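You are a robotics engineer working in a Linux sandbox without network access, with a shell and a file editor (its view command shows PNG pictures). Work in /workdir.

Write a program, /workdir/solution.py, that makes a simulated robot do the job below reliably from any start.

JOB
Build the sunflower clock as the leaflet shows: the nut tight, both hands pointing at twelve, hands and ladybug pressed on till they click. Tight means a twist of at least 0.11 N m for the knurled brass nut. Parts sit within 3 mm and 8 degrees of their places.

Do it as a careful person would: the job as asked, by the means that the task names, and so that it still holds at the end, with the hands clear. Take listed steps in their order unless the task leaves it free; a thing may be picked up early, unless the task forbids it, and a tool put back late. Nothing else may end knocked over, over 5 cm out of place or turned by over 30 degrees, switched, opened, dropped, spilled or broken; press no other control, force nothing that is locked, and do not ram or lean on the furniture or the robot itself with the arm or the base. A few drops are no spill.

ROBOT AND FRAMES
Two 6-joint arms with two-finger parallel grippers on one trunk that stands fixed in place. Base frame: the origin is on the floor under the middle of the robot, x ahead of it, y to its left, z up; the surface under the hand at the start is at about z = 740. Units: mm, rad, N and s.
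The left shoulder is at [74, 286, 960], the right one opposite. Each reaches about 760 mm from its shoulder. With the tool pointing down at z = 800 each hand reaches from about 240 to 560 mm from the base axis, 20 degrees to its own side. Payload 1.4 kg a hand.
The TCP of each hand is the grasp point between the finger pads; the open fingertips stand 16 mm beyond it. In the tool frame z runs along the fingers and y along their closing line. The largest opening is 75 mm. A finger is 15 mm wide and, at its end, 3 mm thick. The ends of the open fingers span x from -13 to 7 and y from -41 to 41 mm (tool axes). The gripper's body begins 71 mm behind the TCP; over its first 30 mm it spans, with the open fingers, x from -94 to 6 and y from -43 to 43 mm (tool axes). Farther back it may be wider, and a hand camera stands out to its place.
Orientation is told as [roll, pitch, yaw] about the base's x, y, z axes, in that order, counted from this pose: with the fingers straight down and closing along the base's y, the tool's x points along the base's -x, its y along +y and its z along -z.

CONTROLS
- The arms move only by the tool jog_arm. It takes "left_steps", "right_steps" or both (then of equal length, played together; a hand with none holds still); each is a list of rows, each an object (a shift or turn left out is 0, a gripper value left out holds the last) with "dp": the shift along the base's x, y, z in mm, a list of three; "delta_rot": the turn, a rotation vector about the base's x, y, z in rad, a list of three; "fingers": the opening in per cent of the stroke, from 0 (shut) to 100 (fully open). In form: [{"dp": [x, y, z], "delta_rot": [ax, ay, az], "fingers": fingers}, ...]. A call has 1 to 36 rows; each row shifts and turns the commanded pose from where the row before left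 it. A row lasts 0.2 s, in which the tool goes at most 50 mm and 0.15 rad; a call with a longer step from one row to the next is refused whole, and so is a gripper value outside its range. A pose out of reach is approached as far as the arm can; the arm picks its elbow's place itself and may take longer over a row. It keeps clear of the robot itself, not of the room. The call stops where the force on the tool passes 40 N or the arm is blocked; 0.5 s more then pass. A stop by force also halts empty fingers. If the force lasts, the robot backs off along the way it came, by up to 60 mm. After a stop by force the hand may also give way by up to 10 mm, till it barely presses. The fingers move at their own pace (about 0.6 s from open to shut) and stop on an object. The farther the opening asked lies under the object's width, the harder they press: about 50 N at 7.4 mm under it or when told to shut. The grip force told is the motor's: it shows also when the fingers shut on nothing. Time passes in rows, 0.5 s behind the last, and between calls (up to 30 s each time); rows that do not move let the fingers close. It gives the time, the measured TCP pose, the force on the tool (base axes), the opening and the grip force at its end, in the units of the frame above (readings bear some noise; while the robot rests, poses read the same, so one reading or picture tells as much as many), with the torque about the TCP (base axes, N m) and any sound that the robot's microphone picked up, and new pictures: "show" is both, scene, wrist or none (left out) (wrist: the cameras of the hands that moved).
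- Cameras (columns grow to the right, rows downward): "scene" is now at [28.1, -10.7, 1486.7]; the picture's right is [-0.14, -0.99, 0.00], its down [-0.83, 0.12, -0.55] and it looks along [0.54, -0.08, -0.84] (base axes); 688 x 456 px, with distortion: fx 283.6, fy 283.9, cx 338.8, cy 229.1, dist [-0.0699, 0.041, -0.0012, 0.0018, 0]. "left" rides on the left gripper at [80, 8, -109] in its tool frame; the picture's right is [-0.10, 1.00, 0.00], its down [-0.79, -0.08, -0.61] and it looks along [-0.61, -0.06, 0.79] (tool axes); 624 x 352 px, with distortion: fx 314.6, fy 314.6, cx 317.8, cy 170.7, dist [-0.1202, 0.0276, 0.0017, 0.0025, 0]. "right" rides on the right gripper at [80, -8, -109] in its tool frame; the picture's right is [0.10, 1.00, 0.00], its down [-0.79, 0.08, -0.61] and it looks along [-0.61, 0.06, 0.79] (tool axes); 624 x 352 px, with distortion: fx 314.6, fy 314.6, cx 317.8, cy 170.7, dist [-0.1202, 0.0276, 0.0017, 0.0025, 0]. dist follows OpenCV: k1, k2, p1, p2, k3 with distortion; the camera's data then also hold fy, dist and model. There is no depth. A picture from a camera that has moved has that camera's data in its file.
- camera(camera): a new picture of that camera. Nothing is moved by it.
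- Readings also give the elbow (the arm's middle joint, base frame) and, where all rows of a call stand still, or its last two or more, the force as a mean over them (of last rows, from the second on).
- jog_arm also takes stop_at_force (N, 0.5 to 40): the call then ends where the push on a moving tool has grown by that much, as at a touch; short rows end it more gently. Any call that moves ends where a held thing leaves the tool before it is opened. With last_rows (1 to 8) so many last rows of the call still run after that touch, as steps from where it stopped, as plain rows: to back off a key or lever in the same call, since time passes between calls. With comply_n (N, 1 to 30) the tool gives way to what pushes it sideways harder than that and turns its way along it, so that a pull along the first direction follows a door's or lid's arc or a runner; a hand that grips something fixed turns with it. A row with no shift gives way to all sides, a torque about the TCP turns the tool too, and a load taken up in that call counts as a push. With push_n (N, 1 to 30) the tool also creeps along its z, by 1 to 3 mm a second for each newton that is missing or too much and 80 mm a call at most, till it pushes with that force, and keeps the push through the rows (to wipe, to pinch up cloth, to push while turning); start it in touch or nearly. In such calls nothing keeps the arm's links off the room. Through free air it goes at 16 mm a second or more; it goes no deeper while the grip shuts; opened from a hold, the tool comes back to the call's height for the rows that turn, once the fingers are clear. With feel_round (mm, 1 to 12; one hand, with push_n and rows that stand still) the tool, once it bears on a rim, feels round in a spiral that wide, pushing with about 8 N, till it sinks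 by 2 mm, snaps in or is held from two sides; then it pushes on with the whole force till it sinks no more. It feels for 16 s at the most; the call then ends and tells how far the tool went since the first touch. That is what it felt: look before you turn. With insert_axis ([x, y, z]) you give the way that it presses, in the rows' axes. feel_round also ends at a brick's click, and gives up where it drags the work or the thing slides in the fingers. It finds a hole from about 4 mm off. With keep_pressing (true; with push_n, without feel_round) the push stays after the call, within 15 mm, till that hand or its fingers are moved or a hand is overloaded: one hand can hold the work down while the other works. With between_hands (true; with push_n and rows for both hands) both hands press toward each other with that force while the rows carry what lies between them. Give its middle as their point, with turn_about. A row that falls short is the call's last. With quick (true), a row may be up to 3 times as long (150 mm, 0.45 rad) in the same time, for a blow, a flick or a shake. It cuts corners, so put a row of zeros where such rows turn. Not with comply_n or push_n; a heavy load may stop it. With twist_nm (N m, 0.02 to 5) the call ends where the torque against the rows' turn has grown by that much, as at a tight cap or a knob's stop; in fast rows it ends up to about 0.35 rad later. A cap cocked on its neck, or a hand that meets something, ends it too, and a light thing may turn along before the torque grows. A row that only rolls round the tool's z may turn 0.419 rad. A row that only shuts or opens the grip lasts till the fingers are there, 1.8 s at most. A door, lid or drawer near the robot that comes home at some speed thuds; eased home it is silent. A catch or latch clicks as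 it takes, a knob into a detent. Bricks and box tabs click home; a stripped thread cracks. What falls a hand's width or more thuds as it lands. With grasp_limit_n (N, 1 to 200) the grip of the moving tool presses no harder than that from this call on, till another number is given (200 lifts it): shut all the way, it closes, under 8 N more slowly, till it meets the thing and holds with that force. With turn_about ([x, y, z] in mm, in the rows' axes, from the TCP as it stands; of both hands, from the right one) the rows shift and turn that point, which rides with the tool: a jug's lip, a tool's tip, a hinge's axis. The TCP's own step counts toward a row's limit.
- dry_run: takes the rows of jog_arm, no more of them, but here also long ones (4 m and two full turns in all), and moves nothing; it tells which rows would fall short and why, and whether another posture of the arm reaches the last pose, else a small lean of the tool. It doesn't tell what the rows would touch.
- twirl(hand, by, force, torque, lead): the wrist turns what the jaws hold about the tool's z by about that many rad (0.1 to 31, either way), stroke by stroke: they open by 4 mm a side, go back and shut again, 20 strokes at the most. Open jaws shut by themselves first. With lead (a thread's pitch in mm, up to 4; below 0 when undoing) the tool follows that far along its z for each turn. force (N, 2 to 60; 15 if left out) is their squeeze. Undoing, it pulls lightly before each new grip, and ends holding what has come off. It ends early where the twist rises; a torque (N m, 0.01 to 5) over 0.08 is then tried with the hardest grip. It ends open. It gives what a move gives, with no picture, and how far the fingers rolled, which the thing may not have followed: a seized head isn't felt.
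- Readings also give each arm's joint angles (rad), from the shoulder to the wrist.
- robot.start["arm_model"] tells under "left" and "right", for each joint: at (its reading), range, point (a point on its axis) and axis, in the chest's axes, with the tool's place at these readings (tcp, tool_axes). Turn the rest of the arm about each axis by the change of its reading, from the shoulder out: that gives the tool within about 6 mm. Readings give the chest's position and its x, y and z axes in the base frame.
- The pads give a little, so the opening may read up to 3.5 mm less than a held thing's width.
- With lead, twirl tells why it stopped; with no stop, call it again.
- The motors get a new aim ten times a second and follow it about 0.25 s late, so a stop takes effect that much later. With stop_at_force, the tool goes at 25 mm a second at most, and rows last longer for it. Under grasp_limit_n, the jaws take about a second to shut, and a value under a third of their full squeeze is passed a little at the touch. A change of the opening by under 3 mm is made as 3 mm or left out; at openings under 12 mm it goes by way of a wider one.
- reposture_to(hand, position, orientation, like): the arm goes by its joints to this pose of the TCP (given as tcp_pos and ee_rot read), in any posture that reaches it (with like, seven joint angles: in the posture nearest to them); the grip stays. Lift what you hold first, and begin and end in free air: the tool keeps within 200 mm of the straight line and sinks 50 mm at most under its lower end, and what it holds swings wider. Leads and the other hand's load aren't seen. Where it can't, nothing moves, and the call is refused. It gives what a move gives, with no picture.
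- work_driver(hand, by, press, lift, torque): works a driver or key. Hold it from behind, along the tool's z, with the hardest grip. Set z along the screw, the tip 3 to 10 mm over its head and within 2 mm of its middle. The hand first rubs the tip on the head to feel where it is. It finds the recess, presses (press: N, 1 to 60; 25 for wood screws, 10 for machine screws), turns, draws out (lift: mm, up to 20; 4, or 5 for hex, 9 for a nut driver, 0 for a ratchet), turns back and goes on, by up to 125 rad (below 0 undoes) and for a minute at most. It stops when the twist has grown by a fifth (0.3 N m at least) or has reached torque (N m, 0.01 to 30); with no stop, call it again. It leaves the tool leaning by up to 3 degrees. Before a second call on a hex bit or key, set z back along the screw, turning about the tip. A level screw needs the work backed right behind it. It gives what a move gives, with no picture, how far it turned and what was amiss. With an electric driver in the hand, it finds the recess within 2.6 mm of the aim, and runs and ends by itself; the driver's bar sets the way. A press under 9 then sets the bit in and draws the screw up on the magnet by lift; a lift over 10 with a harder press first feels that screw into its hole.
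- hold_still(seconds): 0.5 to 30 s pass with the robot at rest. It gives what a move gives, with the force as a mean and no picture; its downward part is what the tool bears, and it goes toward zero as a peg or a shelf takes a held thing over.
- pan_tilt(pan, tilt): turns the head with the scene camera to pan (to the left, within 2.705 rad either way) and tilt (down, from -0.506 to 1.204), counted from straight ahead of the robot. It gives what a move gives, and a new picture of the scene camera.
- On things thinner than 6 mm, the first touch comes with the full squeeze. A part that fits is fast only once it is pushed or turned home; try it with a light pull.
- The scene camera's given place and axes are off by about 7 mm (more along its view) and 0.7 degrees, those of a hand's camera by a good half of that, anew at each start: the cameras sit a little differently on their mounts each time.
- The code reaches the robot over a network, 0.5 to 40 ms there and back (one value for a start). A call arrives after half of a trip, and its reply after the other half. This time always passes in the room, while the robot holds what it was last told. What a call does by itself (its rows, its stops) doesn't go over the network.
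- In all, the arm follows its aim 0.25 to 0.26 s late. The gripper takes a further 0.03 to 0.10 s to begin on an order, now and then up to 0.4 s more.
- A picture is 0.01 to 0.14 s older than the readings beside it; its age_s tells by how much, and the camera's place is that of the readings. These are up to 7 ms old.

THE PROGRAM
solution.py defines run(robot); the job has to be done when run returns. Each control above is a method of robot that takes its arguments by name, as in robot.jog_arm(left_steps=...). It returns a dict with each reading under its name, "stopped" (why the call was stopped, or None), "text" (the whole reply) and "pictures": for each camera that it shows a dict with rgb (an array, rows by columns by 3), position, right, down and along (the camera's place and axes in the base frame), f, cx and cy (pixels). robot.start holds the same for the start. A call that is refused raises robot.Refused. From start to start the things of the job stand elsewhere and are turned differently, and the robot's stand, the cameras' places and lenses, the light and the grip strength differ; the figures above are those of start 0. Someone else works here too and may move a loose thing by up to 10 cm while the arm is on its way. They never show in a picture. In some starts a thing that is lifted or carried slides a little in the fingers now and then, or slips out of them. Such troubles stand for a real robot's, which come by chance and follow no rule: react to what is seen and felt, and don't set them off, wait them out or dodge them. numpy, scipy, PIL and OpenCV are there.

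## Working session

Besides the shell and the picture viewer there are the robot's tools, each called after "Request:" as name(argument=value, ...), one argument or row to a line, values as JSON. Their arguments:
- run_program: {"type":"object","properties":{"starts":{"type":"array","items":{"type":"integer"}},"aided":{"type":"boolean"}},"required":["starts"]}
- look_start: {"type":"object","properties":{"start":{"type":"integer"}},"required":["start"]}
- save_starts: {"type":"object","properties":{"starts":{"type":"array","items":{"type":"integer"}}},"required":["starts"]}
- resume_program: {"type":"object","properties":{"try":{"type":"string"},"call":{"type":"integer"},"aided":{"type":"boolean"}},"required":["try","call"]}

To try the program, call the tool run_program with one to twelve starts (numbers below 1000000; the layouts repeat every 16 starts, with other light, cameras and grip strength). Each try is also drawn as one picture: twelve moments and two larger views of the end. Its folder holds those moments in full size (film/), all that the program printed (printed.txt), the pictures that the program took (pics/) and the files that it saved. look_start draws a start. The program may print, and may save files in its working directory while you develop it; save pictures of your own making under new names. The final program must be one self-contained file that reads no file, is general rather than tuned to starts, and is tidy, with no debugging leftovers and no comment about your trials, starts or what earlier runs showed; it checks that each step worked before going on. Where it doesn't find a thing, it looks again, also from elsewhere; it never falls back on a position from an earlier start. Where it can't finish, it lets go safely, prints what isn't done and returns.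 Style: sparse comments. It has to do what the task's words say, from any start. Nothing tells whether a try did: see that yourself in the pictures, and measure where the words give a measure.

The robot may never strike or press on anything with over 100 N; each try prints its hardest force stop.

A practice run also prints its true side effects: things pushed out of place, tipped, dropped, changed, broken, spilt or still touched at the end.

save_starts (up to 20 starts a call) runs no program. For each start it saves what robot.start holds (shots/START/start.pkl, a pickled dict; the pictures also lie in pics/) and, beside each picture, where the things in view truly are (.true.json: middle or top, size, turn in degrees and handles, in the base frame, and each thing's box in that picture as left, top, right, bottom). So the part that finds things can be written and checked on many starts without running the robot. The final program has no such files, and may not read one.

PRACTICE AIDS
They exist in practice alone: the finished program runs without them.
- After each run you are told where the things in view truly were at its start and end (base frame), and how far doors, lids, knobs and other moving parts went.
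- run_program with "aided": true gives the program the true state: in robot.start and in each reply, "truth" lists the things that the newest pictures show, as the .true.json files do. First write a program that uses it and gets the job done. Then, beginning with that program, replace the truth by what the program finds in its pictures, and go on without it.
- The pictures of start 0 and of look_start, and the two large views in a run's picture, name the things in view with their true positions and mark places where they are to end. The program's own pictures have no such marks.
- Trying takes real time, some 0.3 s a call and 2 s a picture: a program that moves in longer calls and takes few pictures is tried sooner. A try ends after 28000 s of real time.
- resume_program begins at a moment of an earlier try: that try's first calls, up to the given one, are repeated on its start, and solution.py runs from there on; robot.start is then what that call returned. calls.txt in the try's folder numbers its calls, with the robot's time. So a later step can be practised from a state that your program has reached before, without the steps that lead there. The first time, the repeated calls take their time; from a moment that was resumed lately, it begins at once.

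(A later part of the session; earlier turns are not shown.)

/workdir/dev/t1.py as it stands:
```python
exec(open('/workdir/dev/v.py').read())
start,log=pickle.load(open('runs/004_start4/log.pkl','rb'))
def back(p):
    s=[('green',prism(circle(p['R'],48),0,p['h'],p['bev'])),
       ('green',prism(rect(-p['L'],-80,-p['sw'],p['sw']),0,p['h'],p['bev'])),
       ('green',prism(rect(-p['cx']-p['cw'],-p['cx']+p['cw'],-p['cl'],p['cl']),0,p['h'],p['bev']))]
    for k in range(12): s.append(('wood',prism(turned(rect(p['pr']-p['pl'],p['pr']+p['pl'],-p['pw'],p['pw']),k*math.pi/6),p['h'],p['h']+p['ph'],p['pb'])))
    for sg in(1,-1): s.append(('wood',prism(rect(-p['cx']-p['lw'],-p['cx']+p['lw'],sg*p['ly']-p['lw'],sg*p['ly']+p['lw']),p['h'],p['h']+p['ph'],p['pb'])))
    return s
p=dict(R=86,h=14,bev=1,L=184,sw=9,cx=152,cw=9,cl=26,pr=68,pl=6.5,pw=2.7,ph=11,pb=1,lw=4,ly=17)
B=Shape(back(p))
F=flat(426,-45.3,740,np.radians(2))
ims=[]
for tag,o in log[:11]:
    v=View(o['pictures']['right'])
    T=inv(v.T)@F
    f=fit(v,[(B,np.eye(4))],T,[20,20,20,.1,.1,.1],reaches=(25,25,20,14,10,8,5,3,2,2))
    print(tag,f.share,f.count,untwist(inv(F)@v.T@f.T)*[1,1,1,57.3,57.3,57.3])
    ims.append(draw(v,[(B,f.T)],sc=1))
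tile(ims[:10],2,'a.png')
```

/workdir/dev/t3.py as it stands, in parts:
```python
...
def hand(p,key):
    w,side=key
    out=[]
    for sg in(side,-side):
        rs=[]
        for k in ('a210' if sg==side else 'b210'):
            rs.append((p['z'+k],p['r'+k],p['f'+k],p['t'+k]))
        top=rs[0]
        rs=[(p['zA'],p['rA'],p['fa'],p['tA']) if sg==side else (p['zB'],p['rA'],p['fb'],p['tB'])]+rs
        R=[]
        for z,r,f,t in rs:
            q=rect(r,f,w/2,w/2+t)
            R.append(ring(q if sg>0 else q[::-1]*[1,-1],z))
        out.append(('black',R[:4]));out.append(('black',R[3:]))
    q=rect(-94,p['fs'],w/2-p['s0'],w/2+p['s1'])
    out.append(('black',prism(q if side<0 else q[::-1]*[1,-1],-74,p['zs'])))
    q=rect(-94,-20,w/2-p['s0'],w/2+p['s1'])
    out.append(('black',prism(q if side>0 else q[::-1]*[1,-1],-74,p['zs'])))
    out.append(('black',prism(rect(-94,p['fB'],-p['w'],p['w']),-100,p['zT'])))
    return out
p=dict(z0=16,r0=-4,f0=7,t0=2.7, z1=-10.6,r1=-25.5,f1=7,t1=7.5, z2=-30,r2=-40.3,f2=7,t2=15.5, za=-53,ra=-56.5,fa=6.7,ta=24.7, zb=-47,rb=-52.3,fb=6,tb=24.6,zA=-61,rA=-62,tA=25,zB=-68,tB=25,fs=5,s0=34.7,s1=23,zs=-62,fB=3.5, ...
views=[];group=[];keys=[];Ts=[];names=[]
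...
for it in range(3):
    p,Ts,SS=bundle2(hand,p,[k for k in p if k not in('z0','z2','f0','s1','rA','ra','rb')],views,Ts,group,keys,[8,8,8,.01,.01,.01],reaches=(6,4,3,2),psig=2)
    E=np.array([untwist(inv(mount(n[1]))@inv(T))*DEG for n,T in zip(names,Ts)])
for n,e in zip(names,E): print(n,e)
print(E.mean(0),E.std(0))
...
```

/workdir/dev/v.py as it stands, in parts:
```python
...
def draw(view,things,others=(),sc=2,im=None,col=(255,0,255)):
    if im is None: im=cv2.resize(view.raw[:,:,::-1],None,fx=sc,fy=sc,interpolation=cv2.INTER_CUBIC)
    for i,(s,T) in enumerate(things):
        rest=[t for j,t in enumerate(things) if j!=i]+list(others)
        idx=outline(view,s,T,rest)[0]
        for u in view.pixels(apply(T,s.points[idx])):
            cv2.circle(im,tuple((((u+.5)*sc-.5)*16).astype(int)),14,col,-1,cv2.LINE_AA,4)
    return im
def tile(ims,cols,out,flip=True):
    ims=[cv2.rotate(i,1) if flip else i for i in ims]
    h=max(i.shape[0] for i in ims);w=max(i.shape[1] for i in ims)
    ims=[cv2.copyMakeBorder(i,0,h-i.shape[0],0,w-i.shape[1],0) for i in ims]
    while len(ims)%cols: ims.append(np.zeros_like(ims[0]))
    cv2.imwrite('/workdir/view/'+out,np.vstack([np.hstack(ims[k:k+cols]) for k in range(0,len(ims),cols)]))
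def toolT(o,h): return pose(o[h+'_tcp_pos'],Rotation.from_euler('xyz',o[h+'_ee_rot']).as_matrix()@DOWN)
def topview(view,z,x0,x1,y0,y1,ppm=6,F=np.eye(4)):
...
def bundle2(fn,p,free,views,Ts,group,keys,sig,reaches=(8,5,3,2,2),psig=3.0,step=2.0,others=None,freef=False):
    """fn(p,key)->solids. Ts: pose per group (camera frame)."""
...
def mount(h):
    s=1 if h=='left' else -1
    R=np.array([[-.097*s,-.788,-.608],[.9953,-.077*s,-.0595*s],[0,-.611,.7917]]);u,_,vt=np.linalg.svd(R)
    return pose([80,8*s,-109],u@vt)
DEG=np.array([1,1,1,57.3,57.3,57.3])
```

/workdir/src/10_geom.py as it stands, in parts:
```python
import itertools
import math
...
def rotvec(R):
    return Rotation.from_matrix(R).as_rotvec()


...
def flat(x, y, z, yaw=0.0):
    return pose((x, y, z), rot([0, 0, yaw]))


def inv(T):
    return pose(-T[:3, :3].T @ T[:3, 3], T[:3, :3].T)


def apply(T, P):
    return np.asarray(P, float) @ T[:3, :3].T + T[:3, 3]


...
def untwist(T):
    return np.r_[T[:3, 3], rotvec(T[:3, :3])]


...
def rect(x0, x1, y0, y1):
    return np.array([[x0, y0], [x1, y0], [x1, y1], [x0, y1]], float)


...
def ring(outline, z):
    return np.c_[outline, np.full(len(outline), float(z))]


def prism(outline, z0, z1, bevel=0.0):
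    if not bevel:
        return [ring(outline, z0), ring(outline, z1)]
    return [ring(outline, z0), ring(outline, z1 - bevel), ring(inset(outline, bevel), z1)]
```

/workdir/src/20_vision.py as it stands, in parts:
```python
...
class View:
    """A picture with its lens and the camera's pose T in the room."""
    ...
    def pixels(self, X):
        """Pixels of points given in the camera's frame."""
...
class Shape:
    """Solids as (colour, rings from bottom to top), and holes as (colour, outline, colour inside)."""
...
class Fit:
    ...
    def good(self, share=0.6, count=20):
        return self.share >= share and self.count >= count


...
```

View /workdir/view/a.png

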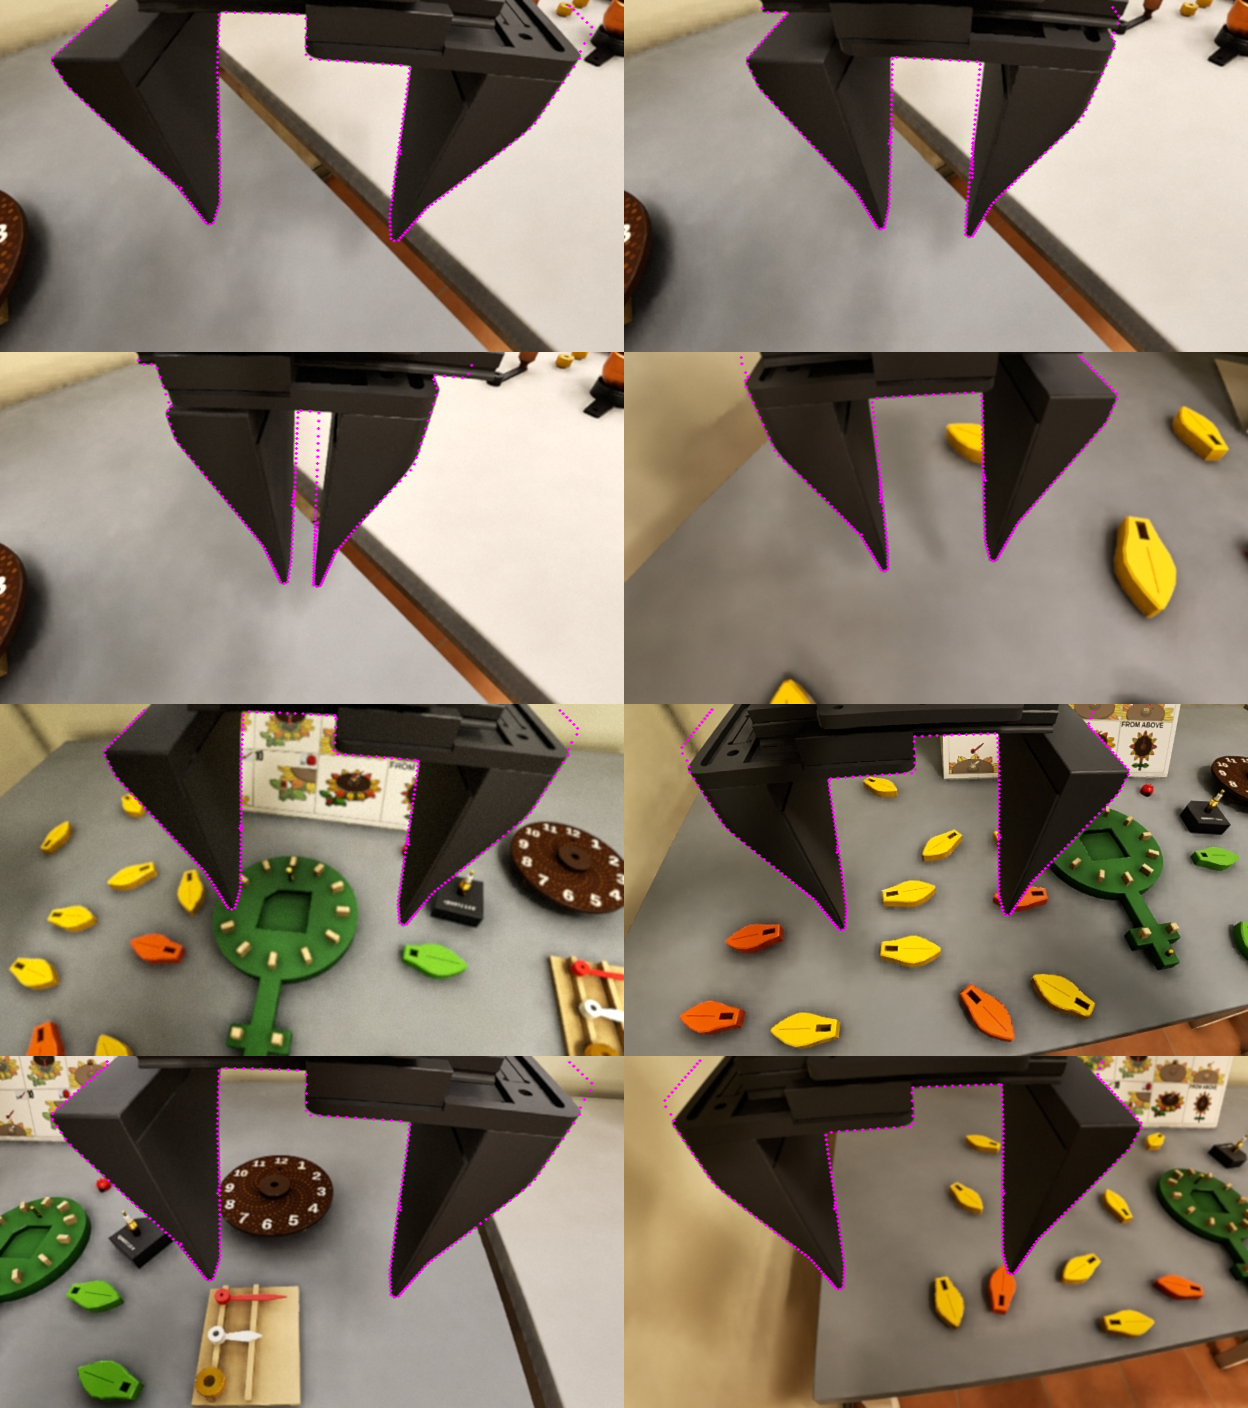

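```bash
cd /workdir; python3 - <<'E'
s=open('dev/t3.py').read()
s=s.replace("p['f'+k],p['t'+k]))","p['f'+k],p['t'+k],p['i'+k]))").replace("p['fa'],p['tA'])","p['fa'],p['tA'],p['ia'])").replace("p['fb'],p['tB'])","p['fb'],p['tB'],p['ib'])").replace("for z,r,f,t in rs","for z,r,f,t,i in rs").replace("rect(r,f,w/2,w/2+t)","rect(r,f,w/2+i,w/2+t)").replace("p=dict(z0=16,","p=dict(i0=0,i1=0.4,i2=2,ia=2,ib=2,z0=16,").replace("('z0','z2'","('i0','z0','z2'").replace("-74,p['zs']","-72,p['zs']").replace("s1=23","s1=20").replace("r2=-40.3","r2=-43").replace("ra=-56.5","ra=-60").replace("rb=-52.3","rb=-56").replace("rA=-62","rA=-66").replace("for n,e in zip(names,E): print(n,e)","print(E[2::2].mean(0),E[3::2].mean(0));print(E[:2])")
open('dev/t3.py','w').write(s)
E
python3 dev/t3.py
```

```text
inliers 0.95 rms 0.29 f 314.600000000032 3.139999999964305e-06
i1=0.58(0.06), i2=2.20(0.08), ia=1.63(0.14), ib=2.73(0.18), r0=-5.01(0.19), t0=2.74(0.08), z1=-7.76(0.27), r1=-25.46(0.28), f1=5.82(0.20), t1=7.72(0.14), r2=-46.24(0.39), f2=7.25(0.20), t2=15.22(0.21), za=-52.92(0.27), fa=7.28(0.26), ta=24.80(0.24), zb=-47.56(0.26), fb=5.52(0.23), tb=24.46(0.15), zA=-61.04(0.16), tA=24.84(0.24), zB=-68.54(0.13), tB=24.58(0.15), fs=5.76(0.30), s0=34.94(0.09), zs=-61.77(0.17), fB=-0.03(0.69), w=36.90(0.47), zT=-69.32(0.32)
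inliers 0.95 rms 0.29 f 314.6000000000779 3.139999999964193e-06
i1=0.54(0.06), i2=2.22(0.08), ia=1.64(0.14), ib=2.73(0.18), r0=-4.97(0.19), t0=2.74(0.08), z1=-6.51(0.28), r1=-24.48(0.28), f1=5.33(0.22), t1=7.82(0.16), r2=-46.40(0.39), f2=7.32(0.21), t2=15.13(0.21), za=-52.87(0.27), fa=7.25(0.26), ta=24.84(0.24), zb=-47.59(0.26), fb=5.54(0.23), tb=24.42(0.15), zA=-60.99(0.16), tA=24.89(0.24), zB=-68.57(0.13), tB=24.53(0.15), fs=5.65(0.30), s0=35.02(0.09), zs=-61.69(0.17), fB=-0.71(0.67), w=37.48(0.46), zT=-68.98(0.31)
inliers 0.95 rms 0.29 f 314.6000000001256 3.1399999999640612e-06
i1=0.47(0.05), i2=2.25(0.08), ia=1.65(0.14), ib=2.68(0.16), r0=-4.85(0.19), t0=2.76(0.08), z1=-5.05(0.27), r1=-23.25(0.27), f1=4.69(0.23), t1=8.00(0.18), r2=-46.54(0.40), f2=7.40(0.21), t2=15.04(0.21), za=-52.84(0.27), fa=7.21(0.26), ta=24.90(0.24), zb=-47.61(0.26), fb=5.62(0.23), tb=24.36(0.15), zA=-60.95(0.16), tA=24.95(0.24), zB=-68.62(0.13), tB=24.47(0.16), fs=5.62(0.30), s0=35.08(0.09), zs=-61.66(0.17), fB=-0.91(0.66), w=37.65(0.46), zT=-68.88(0.31)
[-0.02 -1.21  1.09 -0.26  0.19  0.  ] [-0.33 -1.68  1.56 -0.16  0.13 -0.04]
[[-2.1   2.35 14.05 -0.44  0.36 -0.05]
 [ 2.37 -5.03  6.5  -0.51  0.46  0.32]]
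[-0.15 -1.44  1.85 -0.22  0.18 -0.01] [2.42 2.13 5.39 0.3  0.21 0.26]
```

```bash
cd /workdir; sed -i "s/('i0','z0','z2'/('f1','f2','fa','i0','z0','z2'/; s/fa=6.7/fa=7/" dev/t3.py; python3 dev/t3.py | tail -5
```

```text
i1=0.63(0.06), i2=2.28(0.08), ia=1.69(0.14), ib=2.71(0.17), r0=-5.17(0.19), t0=2.76(0.07), z1=-9.50(0.25), r1=-26.76(0.31), t1=7.12(0.09), r2=-46.55(0.38), t2=15.52(0.08), za=-52.68(0.22), ta=25.11(0.11), zb=-47.72(0.26), fb=5.59(0.22), tb=24.40(0.15), zA=-60.85(0.09), tA=25.15(0.11), zB=-68.59(0.12), tB=24.51(0.15), fs=5.69(0.29), s0=35.04(0.08), zs=-61.72(0.17), fB=-0.89(0.66), w=37.78(0.45), zT=-68.91(0.31)
[-0.08 -1.17  1.05 -0.23  0.22 -0.  ] [-0.25 -1.61  1.51 -0.12  0.1  -0.05]
[[-2.13  2.37 14.01 -0.42  0.38 -0.05]
 [ 2.38 -5.09  6.44 -0.55  0.46  0.33]]
[-0.15 -1.39  1.81 -0.19  0.17 -0.01] [2.41 2.15 5.38 0.3  0.21 0.26]
```

```bash
cd /workdir; cat > src/15_hand.py <<'E'
E
rm src/15_hand.py; cat > src/25_hand.py <<'E'


# ---------------------------------------------------------------- the gripper

SIDE = {"right": 1, "left": -1}
TIP = 16.0
# Sections of a finger: z, rear x, front x, inner y, outer y.
FINGER_END = [(-30, -46.5, 7, 2.3, 15.5), (-9.5, -26.8, 7, 0.6, 7.1), (TIP, -5.2, 7, 0, 2.75)]
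FINGER_ROOTS = ([(-60.9, -66, 7, 1.7, 25.1), (-52.7, -60, 7, 1.7, 25.1)],
                [(-68.6, -66, 5.6, 2.7, 24.5), (-47.7, -56, 5.6, 2.7, 24.4)])


@functools.lru_cache(maxsize=None)
def gripper(side, width):
    def span(x0, x1, y0, y1, sign):
        return rect(x0, x1, *sorted((sign * (width / 2 + y0), sign * (width / 2 + y1))))

    solids = [("black", prism(rect(-94, -0.9, -37.8, 37.8), -100, -68.9))]
    for sign, root, front in zip((SIDE[side], -SIDE[side]), FINGER_ROOTS, (-20, 5.7)):
        rings = [ring(span(*s[1:], sign), s[0]) for s in root + FINGER_END]
        solids += [("black", rings[:4]), ("black", rings[3:]),
                   ("black", prism(span(-94, front, -35, 20, sign), -72, -61.7))]
    return Shape(solids)
E
sed -i 's/^import itertools/import functools\nimport itertools/' src/10_geom.py
cat >> dev/v.py <<'E'
def calib_mount(start,h):
    v=View(start['pictures'][h]);S=gripper(h,75.0)
    f=fit(v,[(S,np.eye(4))],inv(mount(h)),[6,4,6,.005,.005,.005],[],reaches=(30,25,15,10,8,5,3,2))
    return inv(f.T)
def getview(o,h,M):
    v=View(o['pictures'][h],toolT(o,h)@M);v.hand=[(gripper(h,round(o[h+'_width'],1)),inv(M))];v.o=o;v.side=h
    return v
E
cat > dev/t2.py <<'E'
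exec(open('/workdir/dev/t1.py').read().split('ims=[]')[0])
_,log2=pickle.load(open('runs/005_start4/log.pkl','rb'))
M={h:calib_mount(start,h) for h in SIDE}
p.update(cx=144,ly=18,cl=27,sw=10,cw=10)
B=Shape(back(p))
views=[];Ts=[]
for tag,o in log+log2:
    if tag not in('back','backL','stem','mov','small') or not o['pictures']: continue
    h=list(o['pictures'])[0];v=getview(o,h,M[h])
    T=inv(v.T)@F
    f=fit(v,[(B,np.eye(4))],T,[10,10,10,.04,.04,.05],v.hand,reaches=(20,14,10,8,5,3,2,2))
    if f.good(.5,150): views.append(v);Ts.append(f.T);v.tag=tag
    else: print('bad',tag,f.share,f.count)
p,Ts,SS=bundle2(lambda p,k:back(p),p,[k for k in p if k not in('R',)],views,Ts,list(range(len(Ts))),[0]*len(Ts),[20,20,20,.1,.1,.1],others=[v.hand for v in views],freef=False)
B=SS[0]
for v,T in zip(views,Ts): print(v.tag,untwist(inv(F)@v.T@T)*DEG,v.o[v.side+'_joint angles'])
tile([draw(v,[(B,T)],v.hand,sc=1) for v,T in zip(views,Ts)][4:12],2,'a.png')
pickle.dump((p,[(v.o,v.side,T) for v,T in zip(views,Ts)],M),open('dev/back.pkl','wb'))
p,Ts,SS=bundle2(lambda p,k:back(p),p,[k for k in p if k not in('R',)],views,Ts,list(range(len(Ts))),[0]*len(Ts),[20,20,20,.1,.1,.1],others=[v.hand for v in views],freef=True,reaches=(2,2))
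E
python3 dev/t2.py
```

```text
bad mov 0.0 0
bad mov 0.0 0
inliers 0.94 rms 0.28 f 314.60000000011803 3.139999999951325e-06
h=15.47(0.11), bev=0.59(0.08), L=182.85(0.12), sw=10.35(0.04), cx=144.53(0.07), cw=10.77(0.03), cl=29.28(0.05), pr=67.78(0.04), pl=7.00(0.02), pw=3.04(0.02), ph=10.54(0.28), pb=0.38(0.30), lw=4.15(0.02), ly=18.87(0.04)
back [-2.19  2.54 -0.16 -0.93 -0.32  2.  ] [0.499, 0.778, 0.0, 1.33, 1.023, 1.56, 1.4]
back [-3.88  0.41 -0.73 -0.59 -0.43  1.92] [0.346, 0.942, 0.0, 1.089, 1.232, 1.253, 1.225]
back [-1.46  1.11  1.36 -0.79 -0.58  2.17] [0.548, 0.981, 0.0, 0.995, 1.194, 1.562, 0.555]
back [ 0.25  1.05  2.25 -0.65 -0.49  2.2 ] [0.625, 0.977, 0.0, 0.965, 1.199, 1.562, -0.274]
back [ 2.4   2.1   2.95 -0.75 -0.6   2.21] [0.693, 0.853, 0.0, 1.187, 1.11, 1.562, -1.105]
stem [ 3.31  6.98  5.48 -0.55 -0.91  1.94] [0.977, 0.501, 0.0, 1.819, 0.813, 1.569, -0.836]
stem [ 2.15  8.07  6.62 -0.54  0.03  2.6 ] [1.093, 0.77, 0.0, 1.457, 1.168, 1.794, -0.675]
stem [ 1.04  3.94  3.23 -0.62 -0.43  1.81] [0.831, 0.602, 0.0, 1.717, 0.846, 1.574, 0.218]
stem [-1.15  3.34  3.01 -0.36  0.53  2.31] [0.785, 0.948, 0.0, 1.127, 1.391, 1.51, 0.19]
stem [-2.16  7.19  1.4  -0.71 -0.48  2.05] [0.695, 0.424, 0.0, 1.998, 0.721, 1.559, 1.489]
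stem [-3.69  4.31 -0.11 -0.61 -0.26  1.95] [0.492, 0.49, 0.0, 1.93, 0.808, 1.244, 1.279]
mov [-2.81 -4.   -2.96 -1.39 -0.02  1.82] [0.339, 0.576, 0.0, 1.599, 0.953, 1.581, -1.265]
mov [-5.17 -2.97 -0.91 -1.56  0.33  2.29] [0.469, 0.716, 0.0, 1.395, 1.162, 1.827, -1.112]
mov [-6.44 -3.93 -3.89 -1.39  0.12  1.89] [0.218, 0.737, 0.0, 1.386, 1.033, 1.571, 0.009]
small [-2.2   2.72  0.84 -0.97 -0.39  1.99] [0.606, 0.593, 0.0, 1.696, 0.867, 1.574, 0.096]
small [-2.25  2.63  0.83 -0.97 -0.41  1.97] [0.606, 0.593, 0.0, 1.696, 0.867, 1.574, 0.096]
small [-2.43  2.46  0.68 -1.05 -0.37  2.02] [0.606, 0.593, 0.0, 1.696, 0.867, 1.576, 0.096]
small [-2.37  2.3   0.63 -1.07 -0.38  2.01] [0.606, 0.593, 0.0, 1.696, 0.867, 1.576, 0.096]
small [-2.28  1.95  0.59 -1.06 -0.33  2.01] [0.606, 0.593, 0.0, 1.693, 0.869, 1.576, 0.096]
small [-2.22  2.1   0.45 -1.07 -0.33  2.07] [0.604, 0.593, 0.0, 1.691, 0.869, 1.576, 0.096]
small [-1.82  1.22  0.4  -1.02 -0.22  1.96] [0.602, 0.593, 0.0, 1.684, 0.873, 1.576, 0.096]
small [-1.53  1.02  0.54 -0.98 -0.35  1.84] [0.602, 0.593, 0.0, 1.677, 0.876, 1.576, 0.096]
small [-1.42  0.52  0.37 -1.05 -0.3   1.8 ] [0.602, 0.595, 0.0, 1.676, 0.876, 1.576, 0.094]
small [-1.47  0.5   0.36 -1.06 -0.3   1.78] [0.602, 0.595, 0.0, 1.676, 0.874, 1.576, 0.094]
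small [-1.61  1.45  0.54 -0.99 -0.41  1.9 ] [0.604, 0.593, 0.0, 1.676, 0.874, 1.576, 0.094]
small [-1.59  1.48  0.55 -0.99 -0.4   1.91] [0.604, 0.593, 0.0, 1.676, 0.874, 1.576, 0.094]
small [-2.09  2.44  0.53 -1.04 -0.4   2.04] [0.606, 0.593, 0.0, 1.679, 0.874, 1.576, 0.096]
small [-2.34  2.59  0.45 -0.99 -0.32  2.07] [0.606, 0.593, 0.0, 1.684, 0.874, 1.576, 0.096]
small [-2.46  2.46  0.52 -1.07 -0.34  2.09] [0.606, 0.593, 0.0, 1.689, 0.873, 1.576, 0.096]
small [-2.52  2.55  0.49 -1.05 -0.34  2.09] [0.606, 0.593, 0.0, 1.689, 0.873, 1.576, 0.096]
small [-2.58  2.89  0.68 -1.01 -0.36  2.16] [0.607, 0.593, 0.0, 1.695, 0.871, 1.576, 0.098]
backL [-3.11 -8.72  4.59 -2.22 -0.5   2.27] [0.763, 0.714, 0.0, 1.328, 0.948, 1.361, -1.023]
backL [-4.17 -9.52  5.85 -2.6  -0.52  2.39] [0.819, 0.674, 0.0, 1.447, 0.789, 1.531, -0.089]
backL [ -3.93 -12.25   4.25  -3.1   -0.72   2.46] [0.88, 0.712, 0.0, 1.318, 0.939, 1.768, 0.862]
backL [  0.8  -10.94   3.24  -2.19  -1.03   2.83] [0.691, 1.073, 0.0, 0.686, 1.382, 1.574, 1.585]
backL [-1.72 -9.28  3.9  -2.86 -1.28  2.68] [0.89, 0.951, 0.0, 0.965, 1.309, 1.801, 1.805]
back [ 0.3   2.9   2.66 -1.03 -0.36  2.02] [0.749, 0.648, 0.0, 1.422, 1.084, 1.854, 1.651]
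back [ 2.03  0.15  2.   -1.15 -0.57  1.29] [0.728, 0.459, 0.0, 1.765, 0.696, 1.785, 0.707]
back [ 2.49 -0.27  0.54 -1.03 -0.8   1.32] [0.602, 0.407, 0.0, 1.826, 0.632, 1.477, -0.283]
back [ 2.86 -0.4  -0.45 -0.78 -0.76  1.58] [0.524, 0.543, 0.0, 1.573, 0.925, 1.283, -1.269]
inliers 0.94 rms 0.28 f 315.6224964893257 0.5638449854502161
h=15.46(0.11), bev=0.63(0.08), L=182.92(0.12), sw=10.37(0.04), cx=144.59(0.07), cw=10.77(0.03), cl=29.30(0.05), pr=67.77(0.04), pl=7.00(0.02), pw=3.04(0.02), ph=10.46(0.28), pb=0.29(0.30), lw=4.16(0.02), ly=18.88(0.04)
```

```bash
cd /workdir; cat > dev/t4.py <<'E'
exec(open('/workdir/dev/v.py').read())
sys.path.insert(0,'dev');from lib0 import Kin
p,L,M=pickle.load(open('dev/back.pkl','rb'))
start,log=pickle.load(open('runs/004_start4/log.pkl','rb'))
k=Kin(start,'right')
F=flat(426,-45.3,740,np.radians(2))
for o,h,T in L[11:32]:
    v=View(o['pictures'][h]);t=toolT(o,h);g=v.T@inv(mount(h));tr=F@inv(T)@inv(M[h])
    pk,Rk=k.fk(np.array(o[h+'_joint angles'])[k.IDX])
    print(t[:3,3],'cam',g[:3,3]-t[:3,3],rotvec(g[:3,:3]@t[:3,:3].T)*57.3,'fk',pk-t[:3,3],rotvec(Rk@t[:3,:3].T)*57.3,'true',tr[:3,3],rotvec(tr[:3,:3]@DOWN)*57.3)
E
python3 dev/t4.py
```

```text
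[ 442.3 -212.1  851.6] cam [ 0.42 -0.37 -0.24] [-0.09  0.03  0.03] fk [-0.3   0.48  0.05] [-0.03 -0.   -0.01] true [ 439.87 -211.26  850.55] [ 0.18 -1.55 90.07]
[ 440.1 -197.3  864.4] cam [ 0.76 -0.23 -0.26] [0.03 0.1  0.05] fk [ 0.18 -0.07 -0.1 ] [0.05 0.08 0.03] true [ 438.56 -198.16  861.26] [-11.62  11.78  88.65]
[ 440.7 -215.4  838.4] cam [ 0.8   0.22 -0.05] [-0.01  0.01 -0.02] fk [0.16 0.11 0.08] [ 0.09  0.04 -0.06] true [ 441.34 -214.29  838.24] [ 1.19  0.57 10.15]
[ 340.9 -101.1  823.3] cam [ 0.71 -0.1  -0.31] [-0.05  0.02  0.13] fk [0.09 0.22 0.01] [0.08 0.04 0.05] true [ 341.8  -102.22  822.12] [ 0.51  0.88 27.19]
[ 340.8 -101.2  823.3] cam [ 0.71  0.   -0.31] [-0.05  0.02  0.13] fk [0.19 0.32 0.01] [0.08 0.04 0.05] true [ 341.79 -102.24  822.16] [ 0.52  0.9  27.2 ]
[ 340.7 -101.3  823.3] cam [ 0.76 -0.05 -0.3 ] [-0.04  0.02  0.11] fk [0.48 0.15 0.  ] [ 0.06 -0.05  0.06] true [ 341.76 -102.21  822.17] [ 0.51  0.88 27.15]
[ 340.8 -101.4  823.3] cam [ 0.68 -0.07 -0.3 ] [-0.04  0.03  0.09] fk [0.38 0.25 0.  ] [ 0.06 -0.05  0.06] true [ 341.82 -102.21  822.21] [ 0.54  0.89 27.17]
[ 341.4 -101.3  823.7] cam [ 0.7  -0.04 -0.31] [-0.04  0.02  0.06] fk [0.26 0.48 0.23] [ 0.07 -0.04  0.06] true [ 342.28 -101.78  822.59] [ 0.54  0.78 27.17]
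[ 342.1 -100.8  824. ] cam [ 0.52 -0.11 -0.34] [-0.02  0.01 -0.01] fk [ 0.54 -0.18  0.28] [ 0.07 -0.04 -0.12] true [ 342.87 -101.39  823.03] [ 0.57  0.66 27.16]
[ 344.  -100.5  825.4] cam [ 0.63  0.05 -0.23] [-0.07 -0.07  0.03] fk [ 0.29 -0.19  0.32] [-0.01 -0.09 -0.11] true [ 344.34 -100.38  824.38] [ 0.65  0.43 27.15]
[345.5 -99.5 826.8] cam [ 0.66 -0.07 -0.5 ] [-0.12  0.02  0.1 ] fk [ 0.23 -0.2   0.32] [-0.05  0.03 -0.  ] true [345.89 -99.36 825.88] [ 0.72  0.23 27.15]
[346.1 -99.6 827. ] cam [ 0.68  0.01 -0.49] [-0.07 -0.04  0.09] fk [-0.26 -0.13 -0.36] [-0.08  0.07  0.11] true [346.35 -99.15 826.11] [ 0.78  0.17 27.2 ]
[346.1 -99.6 827. ] cam [ 0.69  0.03 -0.48] [-0.07 -0.05  0.09] fk [ 0.14  0.15 -0.45] [-0.02 -0.02  0.11] true [346.41 -99.17 826.11] [ 0.79  0.16 27.21]
[345.9 -98.9 827. ] cam [ 0.55 -0.05 -0.44] [-0.11  0.03  0.06] fk [0.15 0.17 0.21] [-0.01 -0.01  0.11] true [346.43 -99.14 826.15] [ 0.77  0.18 27.21]
[345.9 -98.9 827. ] cam [ 0.6  -0.35 -0.21] [-0.1   0.02  0.06] fk [0.15 0.17 0.21] [-0.01 -0.01  0.11] true [346.38 -99.16 826.12] [ 0.77  0.17 27.2 ]
[344.5 -98.9 826.3] cam [ 0.54 -0.28 -0.19] [-0.1  -0.03  0.02] fk [0.24 0.22 0.37] [ 0.01 -0.07 -0.  ] true [345.35 -99.94 825.39] [ 0.76  0.38 27.18]
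[343.2 -99.6 825.6] cam [ 0.7   0.11 -0.34] [-0.08 -0.07  0.07] fk [ 0.09 -0.09  0.17] [-0.04 -0.04 -0.  ] true [ 344.13 -100.62  824.7 ] [ 0.65  0.54 27.15]
[ 341.6 -100.7  824.5] cam [ 0.68  0.18 -0.01] [ 0.01 -0.03  0.03] fk [0.44 0.14 0.33] [ 0.07 -0.04 -0.  ] true [ 342.62 -101.6   823.47] [ 0.54  0.79 27.14]
[ 341.5 -100.6  824.5] cam [ 0.78  0.09 -0.01] [ 0.02 -0.04  0.03] fk [0.54 0.04 0.33] [ 0.07 -0.04 -0.  ] true [ 342.58 -101.57  823.52] [ 0.53  0.8  27.15]
[ 340.1 -101.3  823.7] cam [ 0.65 -0.02 -0.14] [-0.02 -0.05  0.01] fk [ 0.34  0.16 -0.03] [ 0.05 -0.06 -0.06] true [ 341.17 -102.36  822.6 ] [ 0.43  1.05 27.07]
[388.6 -11.2 856.7] cam [-0.27 -0.13  0.  ] [-0.15  0.14  0.04] fk [ 0.17 22.54 -0.01] [   3.47    0.03 -153.81] true [394.19  -5.41 854.04] [ -11.59   -9.08 -104.92]
```

```bash
cd /workdir; cat > dev/t5.py <<'E'
exec(open('/workdir/dev/v.py').read())
start,log=pickle.load(open('runs/004_start4/log.pkl','rb'));_,log2=pickle.load(open('runs/005_start4/log.pkl','rb'))
M={h:calib_mount(start,h) for h in SIDE}
def V(l,tag): return [getview(o,list(o['pictures'])[0],M[list(o['pictures'])[0]]) for t,o in l if t==tag and o['pictures']]
if __name__=='__main__':
    ims=[topview(v,754,-50,50,-32,32,7,flat(364,215,0,np.radians(22))) for v in V(log2,'petal')[5:12:3]]
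    ims+=[topview(v,754,-50,50,-32,32,7,flat(266,-247,0,np.radians(80))) for v in V(log,'leaf')[1::2]]
    tile(ims,2,'a.png',False)
    ims=[topview(v,762,-42,42,-42,42,6,flat(440,-216,0,np.radians(-33))) for v in V(log,'mov')[1::3]]
    ims+=[topview(v,754,-80,80,-80,80,4.3,flat(300,-380,0,np.radians(0))) for v in V(log,'rack')[1:4:2]]
    tile(ims,2,'b.png',False)
E
python3 dev/t5.py
```

```text
(no output)
```

View /workdir/view/a.png

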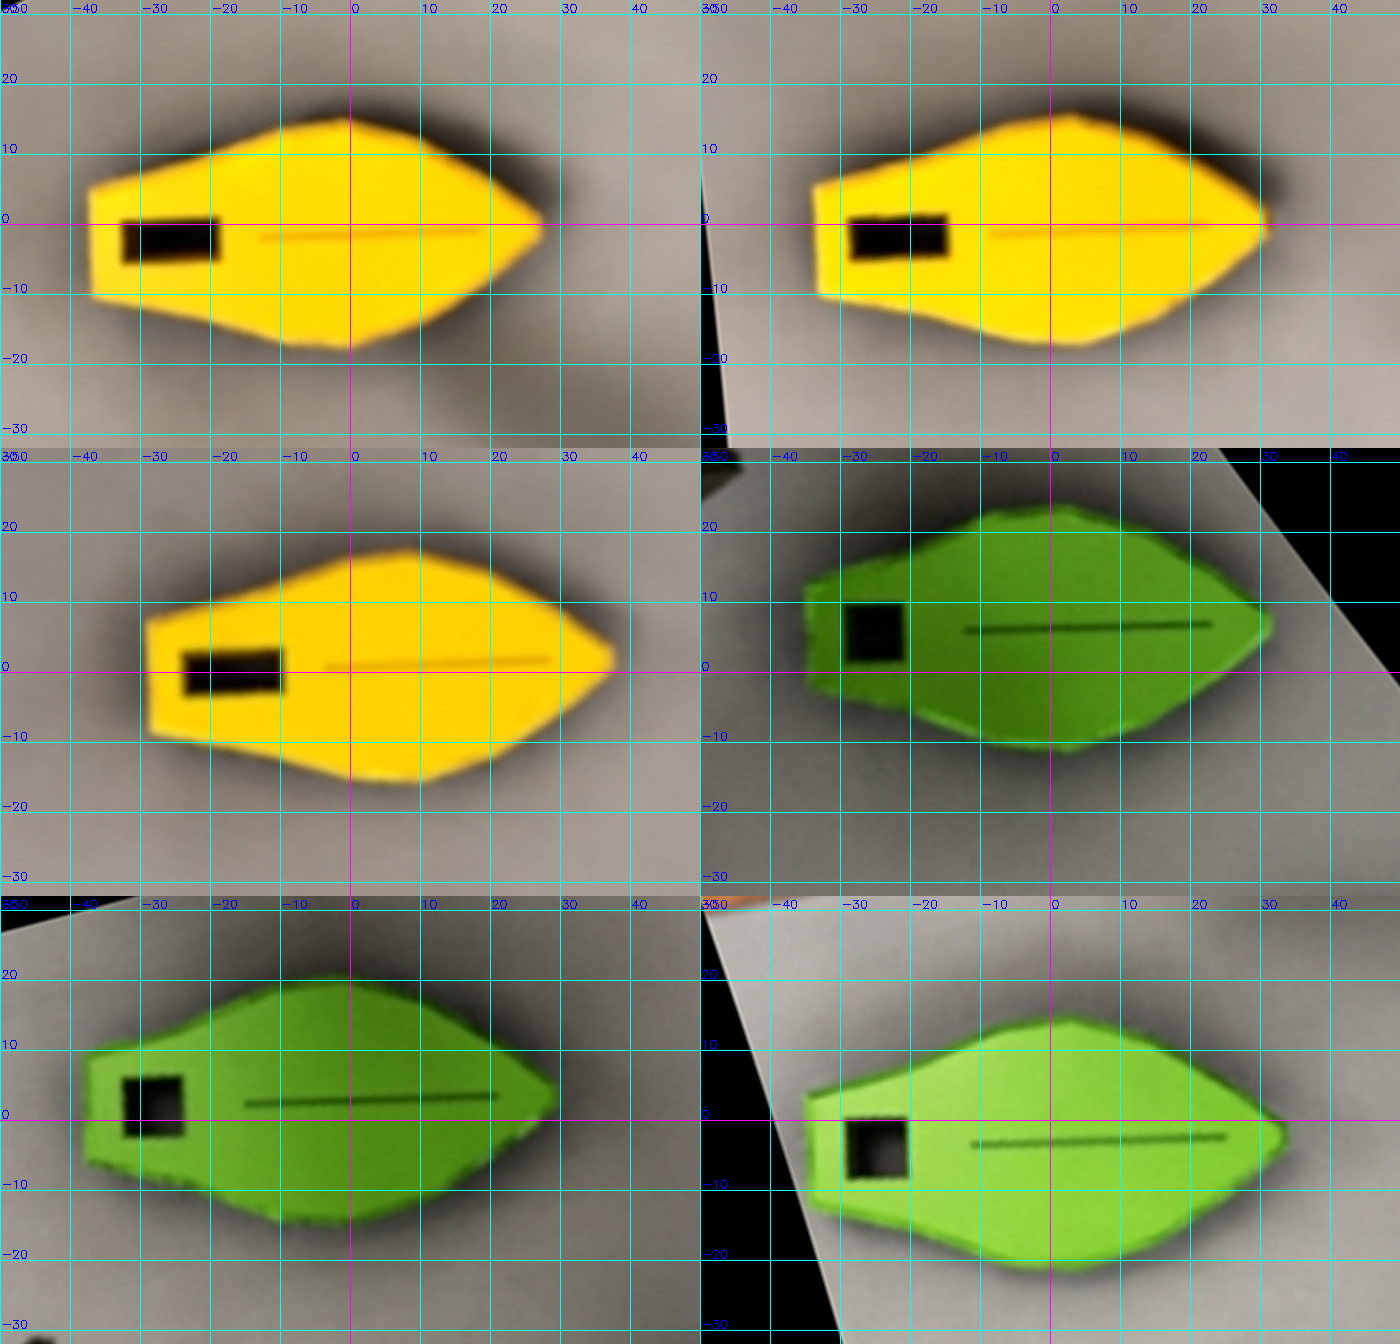

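View /workdir/view/b.png

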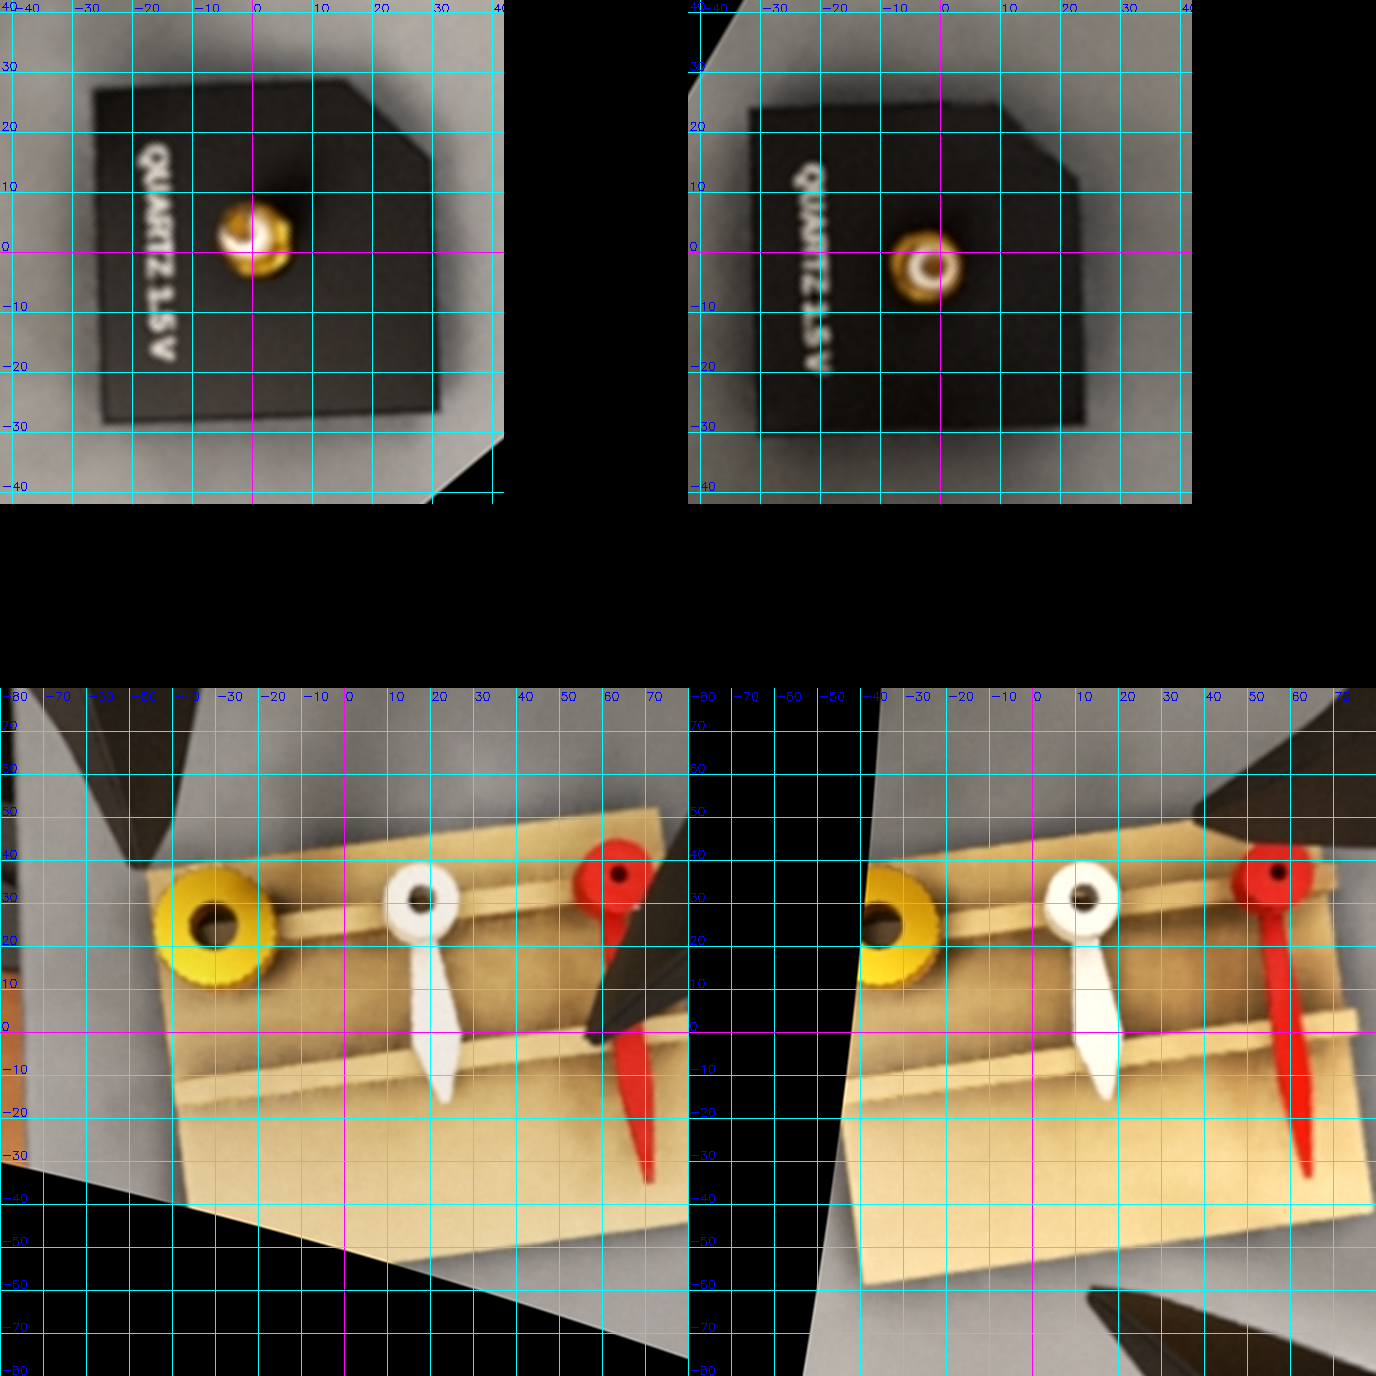

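```bash
cd /workdir; cat > dev/t6.py <<'E'
__name__='x';exec(open('/workdir/dev/t5.py').read())
def petal(col,L):
    def fn(p,k=0):
        half=np.array([[p['x0'],p['y0']]]+[[p['x%d'%i],p['y%d'%i]] for i in range(1,6)]+[[p['x0']+L,p['y6']]])
        o=np.vstack([half*[1,-1],half[::-1]])
        return [(col,prism(o,0,p['h'],p['b']))],[(col,ring(rect(-p['sl'],p['sl'],-p['sw'],p['sw']),p['h']),'hole')]
    return fn
def run(fn,p,free,views,F,sig=[20,20,4,.02,.02,.1],out='a.png',crop=70,first=(20,14,10,8,5,3,2),psig=2,sel=None):
    r=fn(p);S=Shape(*r) if isinstance(r,tuple) else Shape(r);vs=[];Ts=[]
    for v in views:
        f=fit(v,[(S,np.eye(4))],inv(v.T)@F,[10,10,4,.02,.02,.05],v.hand,reaches=first)
        print('%.2f %d'%(f.share,f.count),untwist(inv(F)@v.T@f.T)*DEG)
        if f.good(.3,20): vs.append(v);Ts.append(f.T)
    for it in range(2):
        p,Ts,SS=bundle2(fn,p,free,vs,Ts,list(range(len(Ts))),[0]*len(Ts),sig,others=[v.hand for v in vs],reaches=(5,3,2,2),psig=psig,step=1.0)
    ims=[]
    for v,T in zip(vs,Ts):
        print(untwist(inv(F)@v.T@T)*DEG)
        im=draw(v,[(SS[0],T)],v.hand,sc=3);c=v.pixels(apply(T,SS[0].corners.mean(0))).astype(int)
        im=cv2.copyMakeBorder(im,900,900,900,900,0);ims.append(im[900+3*(c[1]-crop):900+3*(c[1]+crop),900+3*(c[0]-crop):900+3*(c[0]+crop)])
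    tile(ims[:6] if sel is None else [ims[i] for i in sel],max(1,1400//(6*crop)),out)
    return p
if sys.argv[1]=='petal':
    p=dict(x0=-11.5,y0=8,x1=5,y1=11.5,x2=16,y2=15.5,x3=25,y3=16.5,x4=36,y4=13,x5=46,y5=7,y6=1.5,h=14,b=1,sl=7.3,sw=3.3)
    run(petal('yellow',66.3),p,list(p),V(log2,'petal'),flat(364,215,740,np.radians(22))@flat(-21.5,0,0),sel=[0,2,4,6,8,10])
    p=dict(x0=-10,y0=8,x1=5,y1=11,x2=18,y2=16.5,x3=29,y3=18,x4=41,y4=13.5,x5=50,y5=7.5,y6=1.5,h=14,b=1,sl=4.3,sw=4.3)
    run(petal('leaf',68.3),p,list(p),V(log,'leaf'),flat(266,-247,740,np.radians(80))@flat(-24,0,0),out='b.png')
E
python3 dev/t6.py petal
```

```text
0.89 75 [-2.41 -2.68 -1.01  0.37  0.34  1.28]
0.87 81 [-2.73 -2.23 -0.35 -0.28  0.07  1.64]
0.95 94 [-4.35 -1.73  0.37 -0.03  0.06  1.78]
0.94 87 [-1.43 -3.27  0.62  0.59  0.23  1.38]
0.96 94 [-3.08 -4.36 -2.63  0.41  0.04  1.06]
0.96 96 [-4.28 -2.56 -1.89 -0.07  0.01  2.3 ]
0.93 71 [ 2.02 -4.1   0.24 -0.1  -0.15  1.88]
0.96 89 [ 1.61 -3.83 -0.73 -0.07 -0.25  2.4 ]
0.97 97 [-0.11 -1.73 -1.78  0.09 -0.03  2.31]
0.75 69 [ 2.75 -2.35 -0.69 -0.02 -0.46  2.3 ]
0.94 90 [ 5.06 -1.99 -0.26 -0.29 -0.76  2.19]
0.97 97 [ 4.78 -0.15  1.64 -0.03 -0.23  2.28]
inliers 0.98 rms 0.28 f 314.5999999999761 3.139999999997854e-06
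x0=-11.84(0.08), y0=7.85(0.07), x1=4.99(1.04), y1=11.76(0.29), x2=16.56(0.55), y2=15.50(0.14), x3=26.30(0.33), y3=16.45(0.08), x4=36.86(0.41), y4=13.41(0.19), x5=47.06(0.78), y5=7.25(0.52), y6=1.50(0.17), h=13.64(0.18), b=1.72(0.16), sl=7.23(0.06), sw=3.18(0.04)
inliers 0.98 rms 0.27 f 314.59999999996444 3.139999999997804e-06
x0=-11.86(0.08), y0=7.86(0.07), x1=5.03(1.03), y1=11.82(0.29), x2=16.67(0.53), y2=15.55(0.13), x3=26.40(0.33), y3=16.48(0.08), x4=37.09(0.40), y4=13.38(0.19), x5=47.52(0.79), y5=6.99(0.54), y6=1.63(0.17), h=13.70(0.18), b=1.79(0.16), sl=7.25(0.06), sw=3.19(0.04)
[-3.14 -3.27 -1.1  -0.53 -0.4   1.88]
[-3.61 -3.24 -1.38 -2.77 -0.05  1.89]
[-5.32 -1.94 -2.79 -0.28 -0.44  2.  ]
[-1.25 -4.2   0.43 -1.46  0.04  1.59]
[-2.98 -4.73 -2.73  0.02  0.07  1.46]
[-5.02 -3.   -4.96 -0.15  0.07  2.21]
[ 2.9  -4.12 -0.69 -0.55 -0.72  2.23]
[ 2.15 -3.93 -2.13 -0.61 -0.33  2.52]
[-0.31 -1.91 -4.48  0.57 -0.3   2.51]
[ 3.07 -2.3  -0.89 -0.85 -1.16  2.55]
[ 4.87 -1.78 -0.59 -0.81 -0.74  2.67]
[ 4.75  0.04 -1.07 -0.19 -0.42  2.32]
0.82 77 [-2.33  1.54 -2.04  0.1   0.01  1.51]
0.92 90 [-1.53  5.6  -1.99 -0.    0.01  1.48]
0.81 77 [-2.82 -0.56 -2.    0.17  0.81  1.17]
0.90 87 [-4.08  1.95  1.49  0.    0.1   1.78]
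0.91 81 [-0.57 -3.36  0.35 -0.08  0.59  1.5 ]
0.90 85 [-0.38 -4.01  3.91  0.06 -0.02  1.78]
inliers 0.93 rms 0.28 f 314.599999999989 3.1399999999990395e-06
x0=-10.14(0.11), y0=8.02(0.11), x1=3.97(0.86), y1=11.57(0.29), x2=17.77(0.53), y2=17.08(0.17), x3=28.14(0.40), y3=18.09(0.11), x4=39.92(0.55), y4=14.39(0.27), x5=50.63(0.99), y5=7.71(0.69), y6=1.69(0.20), h=14.05(0.68), b=1.83(0.40), sl=4.35(0.06), sw=4.33(0.06)
inliers 0.94 rms 0.27 f 314.5999999999826 3.139999999999038e-06
x0=-10.14(0.11), y0=8.03(0.11), x1=3.89(0.85), y1=11.53(0.29), x2=17.68(0.53), y2=17.04(0.17), x3=28.05(0.39), y3=18.11(0.10), x4=39.73(0.55), y4=14.48(0.27), x5=50.92(0.95), y5=7.54(0.66), y6=1.68(0.21), h=14.42(0.69), b=1.84(0.40), sl=4.35(0.06), sw=4.33(0.06)
[-3.08  1.15 -3.77  0.12  0.87  1.4 ]
[-1.65  5.56 -4.75  0.23 -0.59  1.58]
[-2.69 -0.42 -1.83  0.11  0.87  1.61]
[-4.31  1.9  -0.01 -0.01  0.62  1.86]
[-0.2  -2.98 -0.91  1.47  0.26  1.39]
[-0.63 -3.97  3.01  0.21  0.82  1.82]
```

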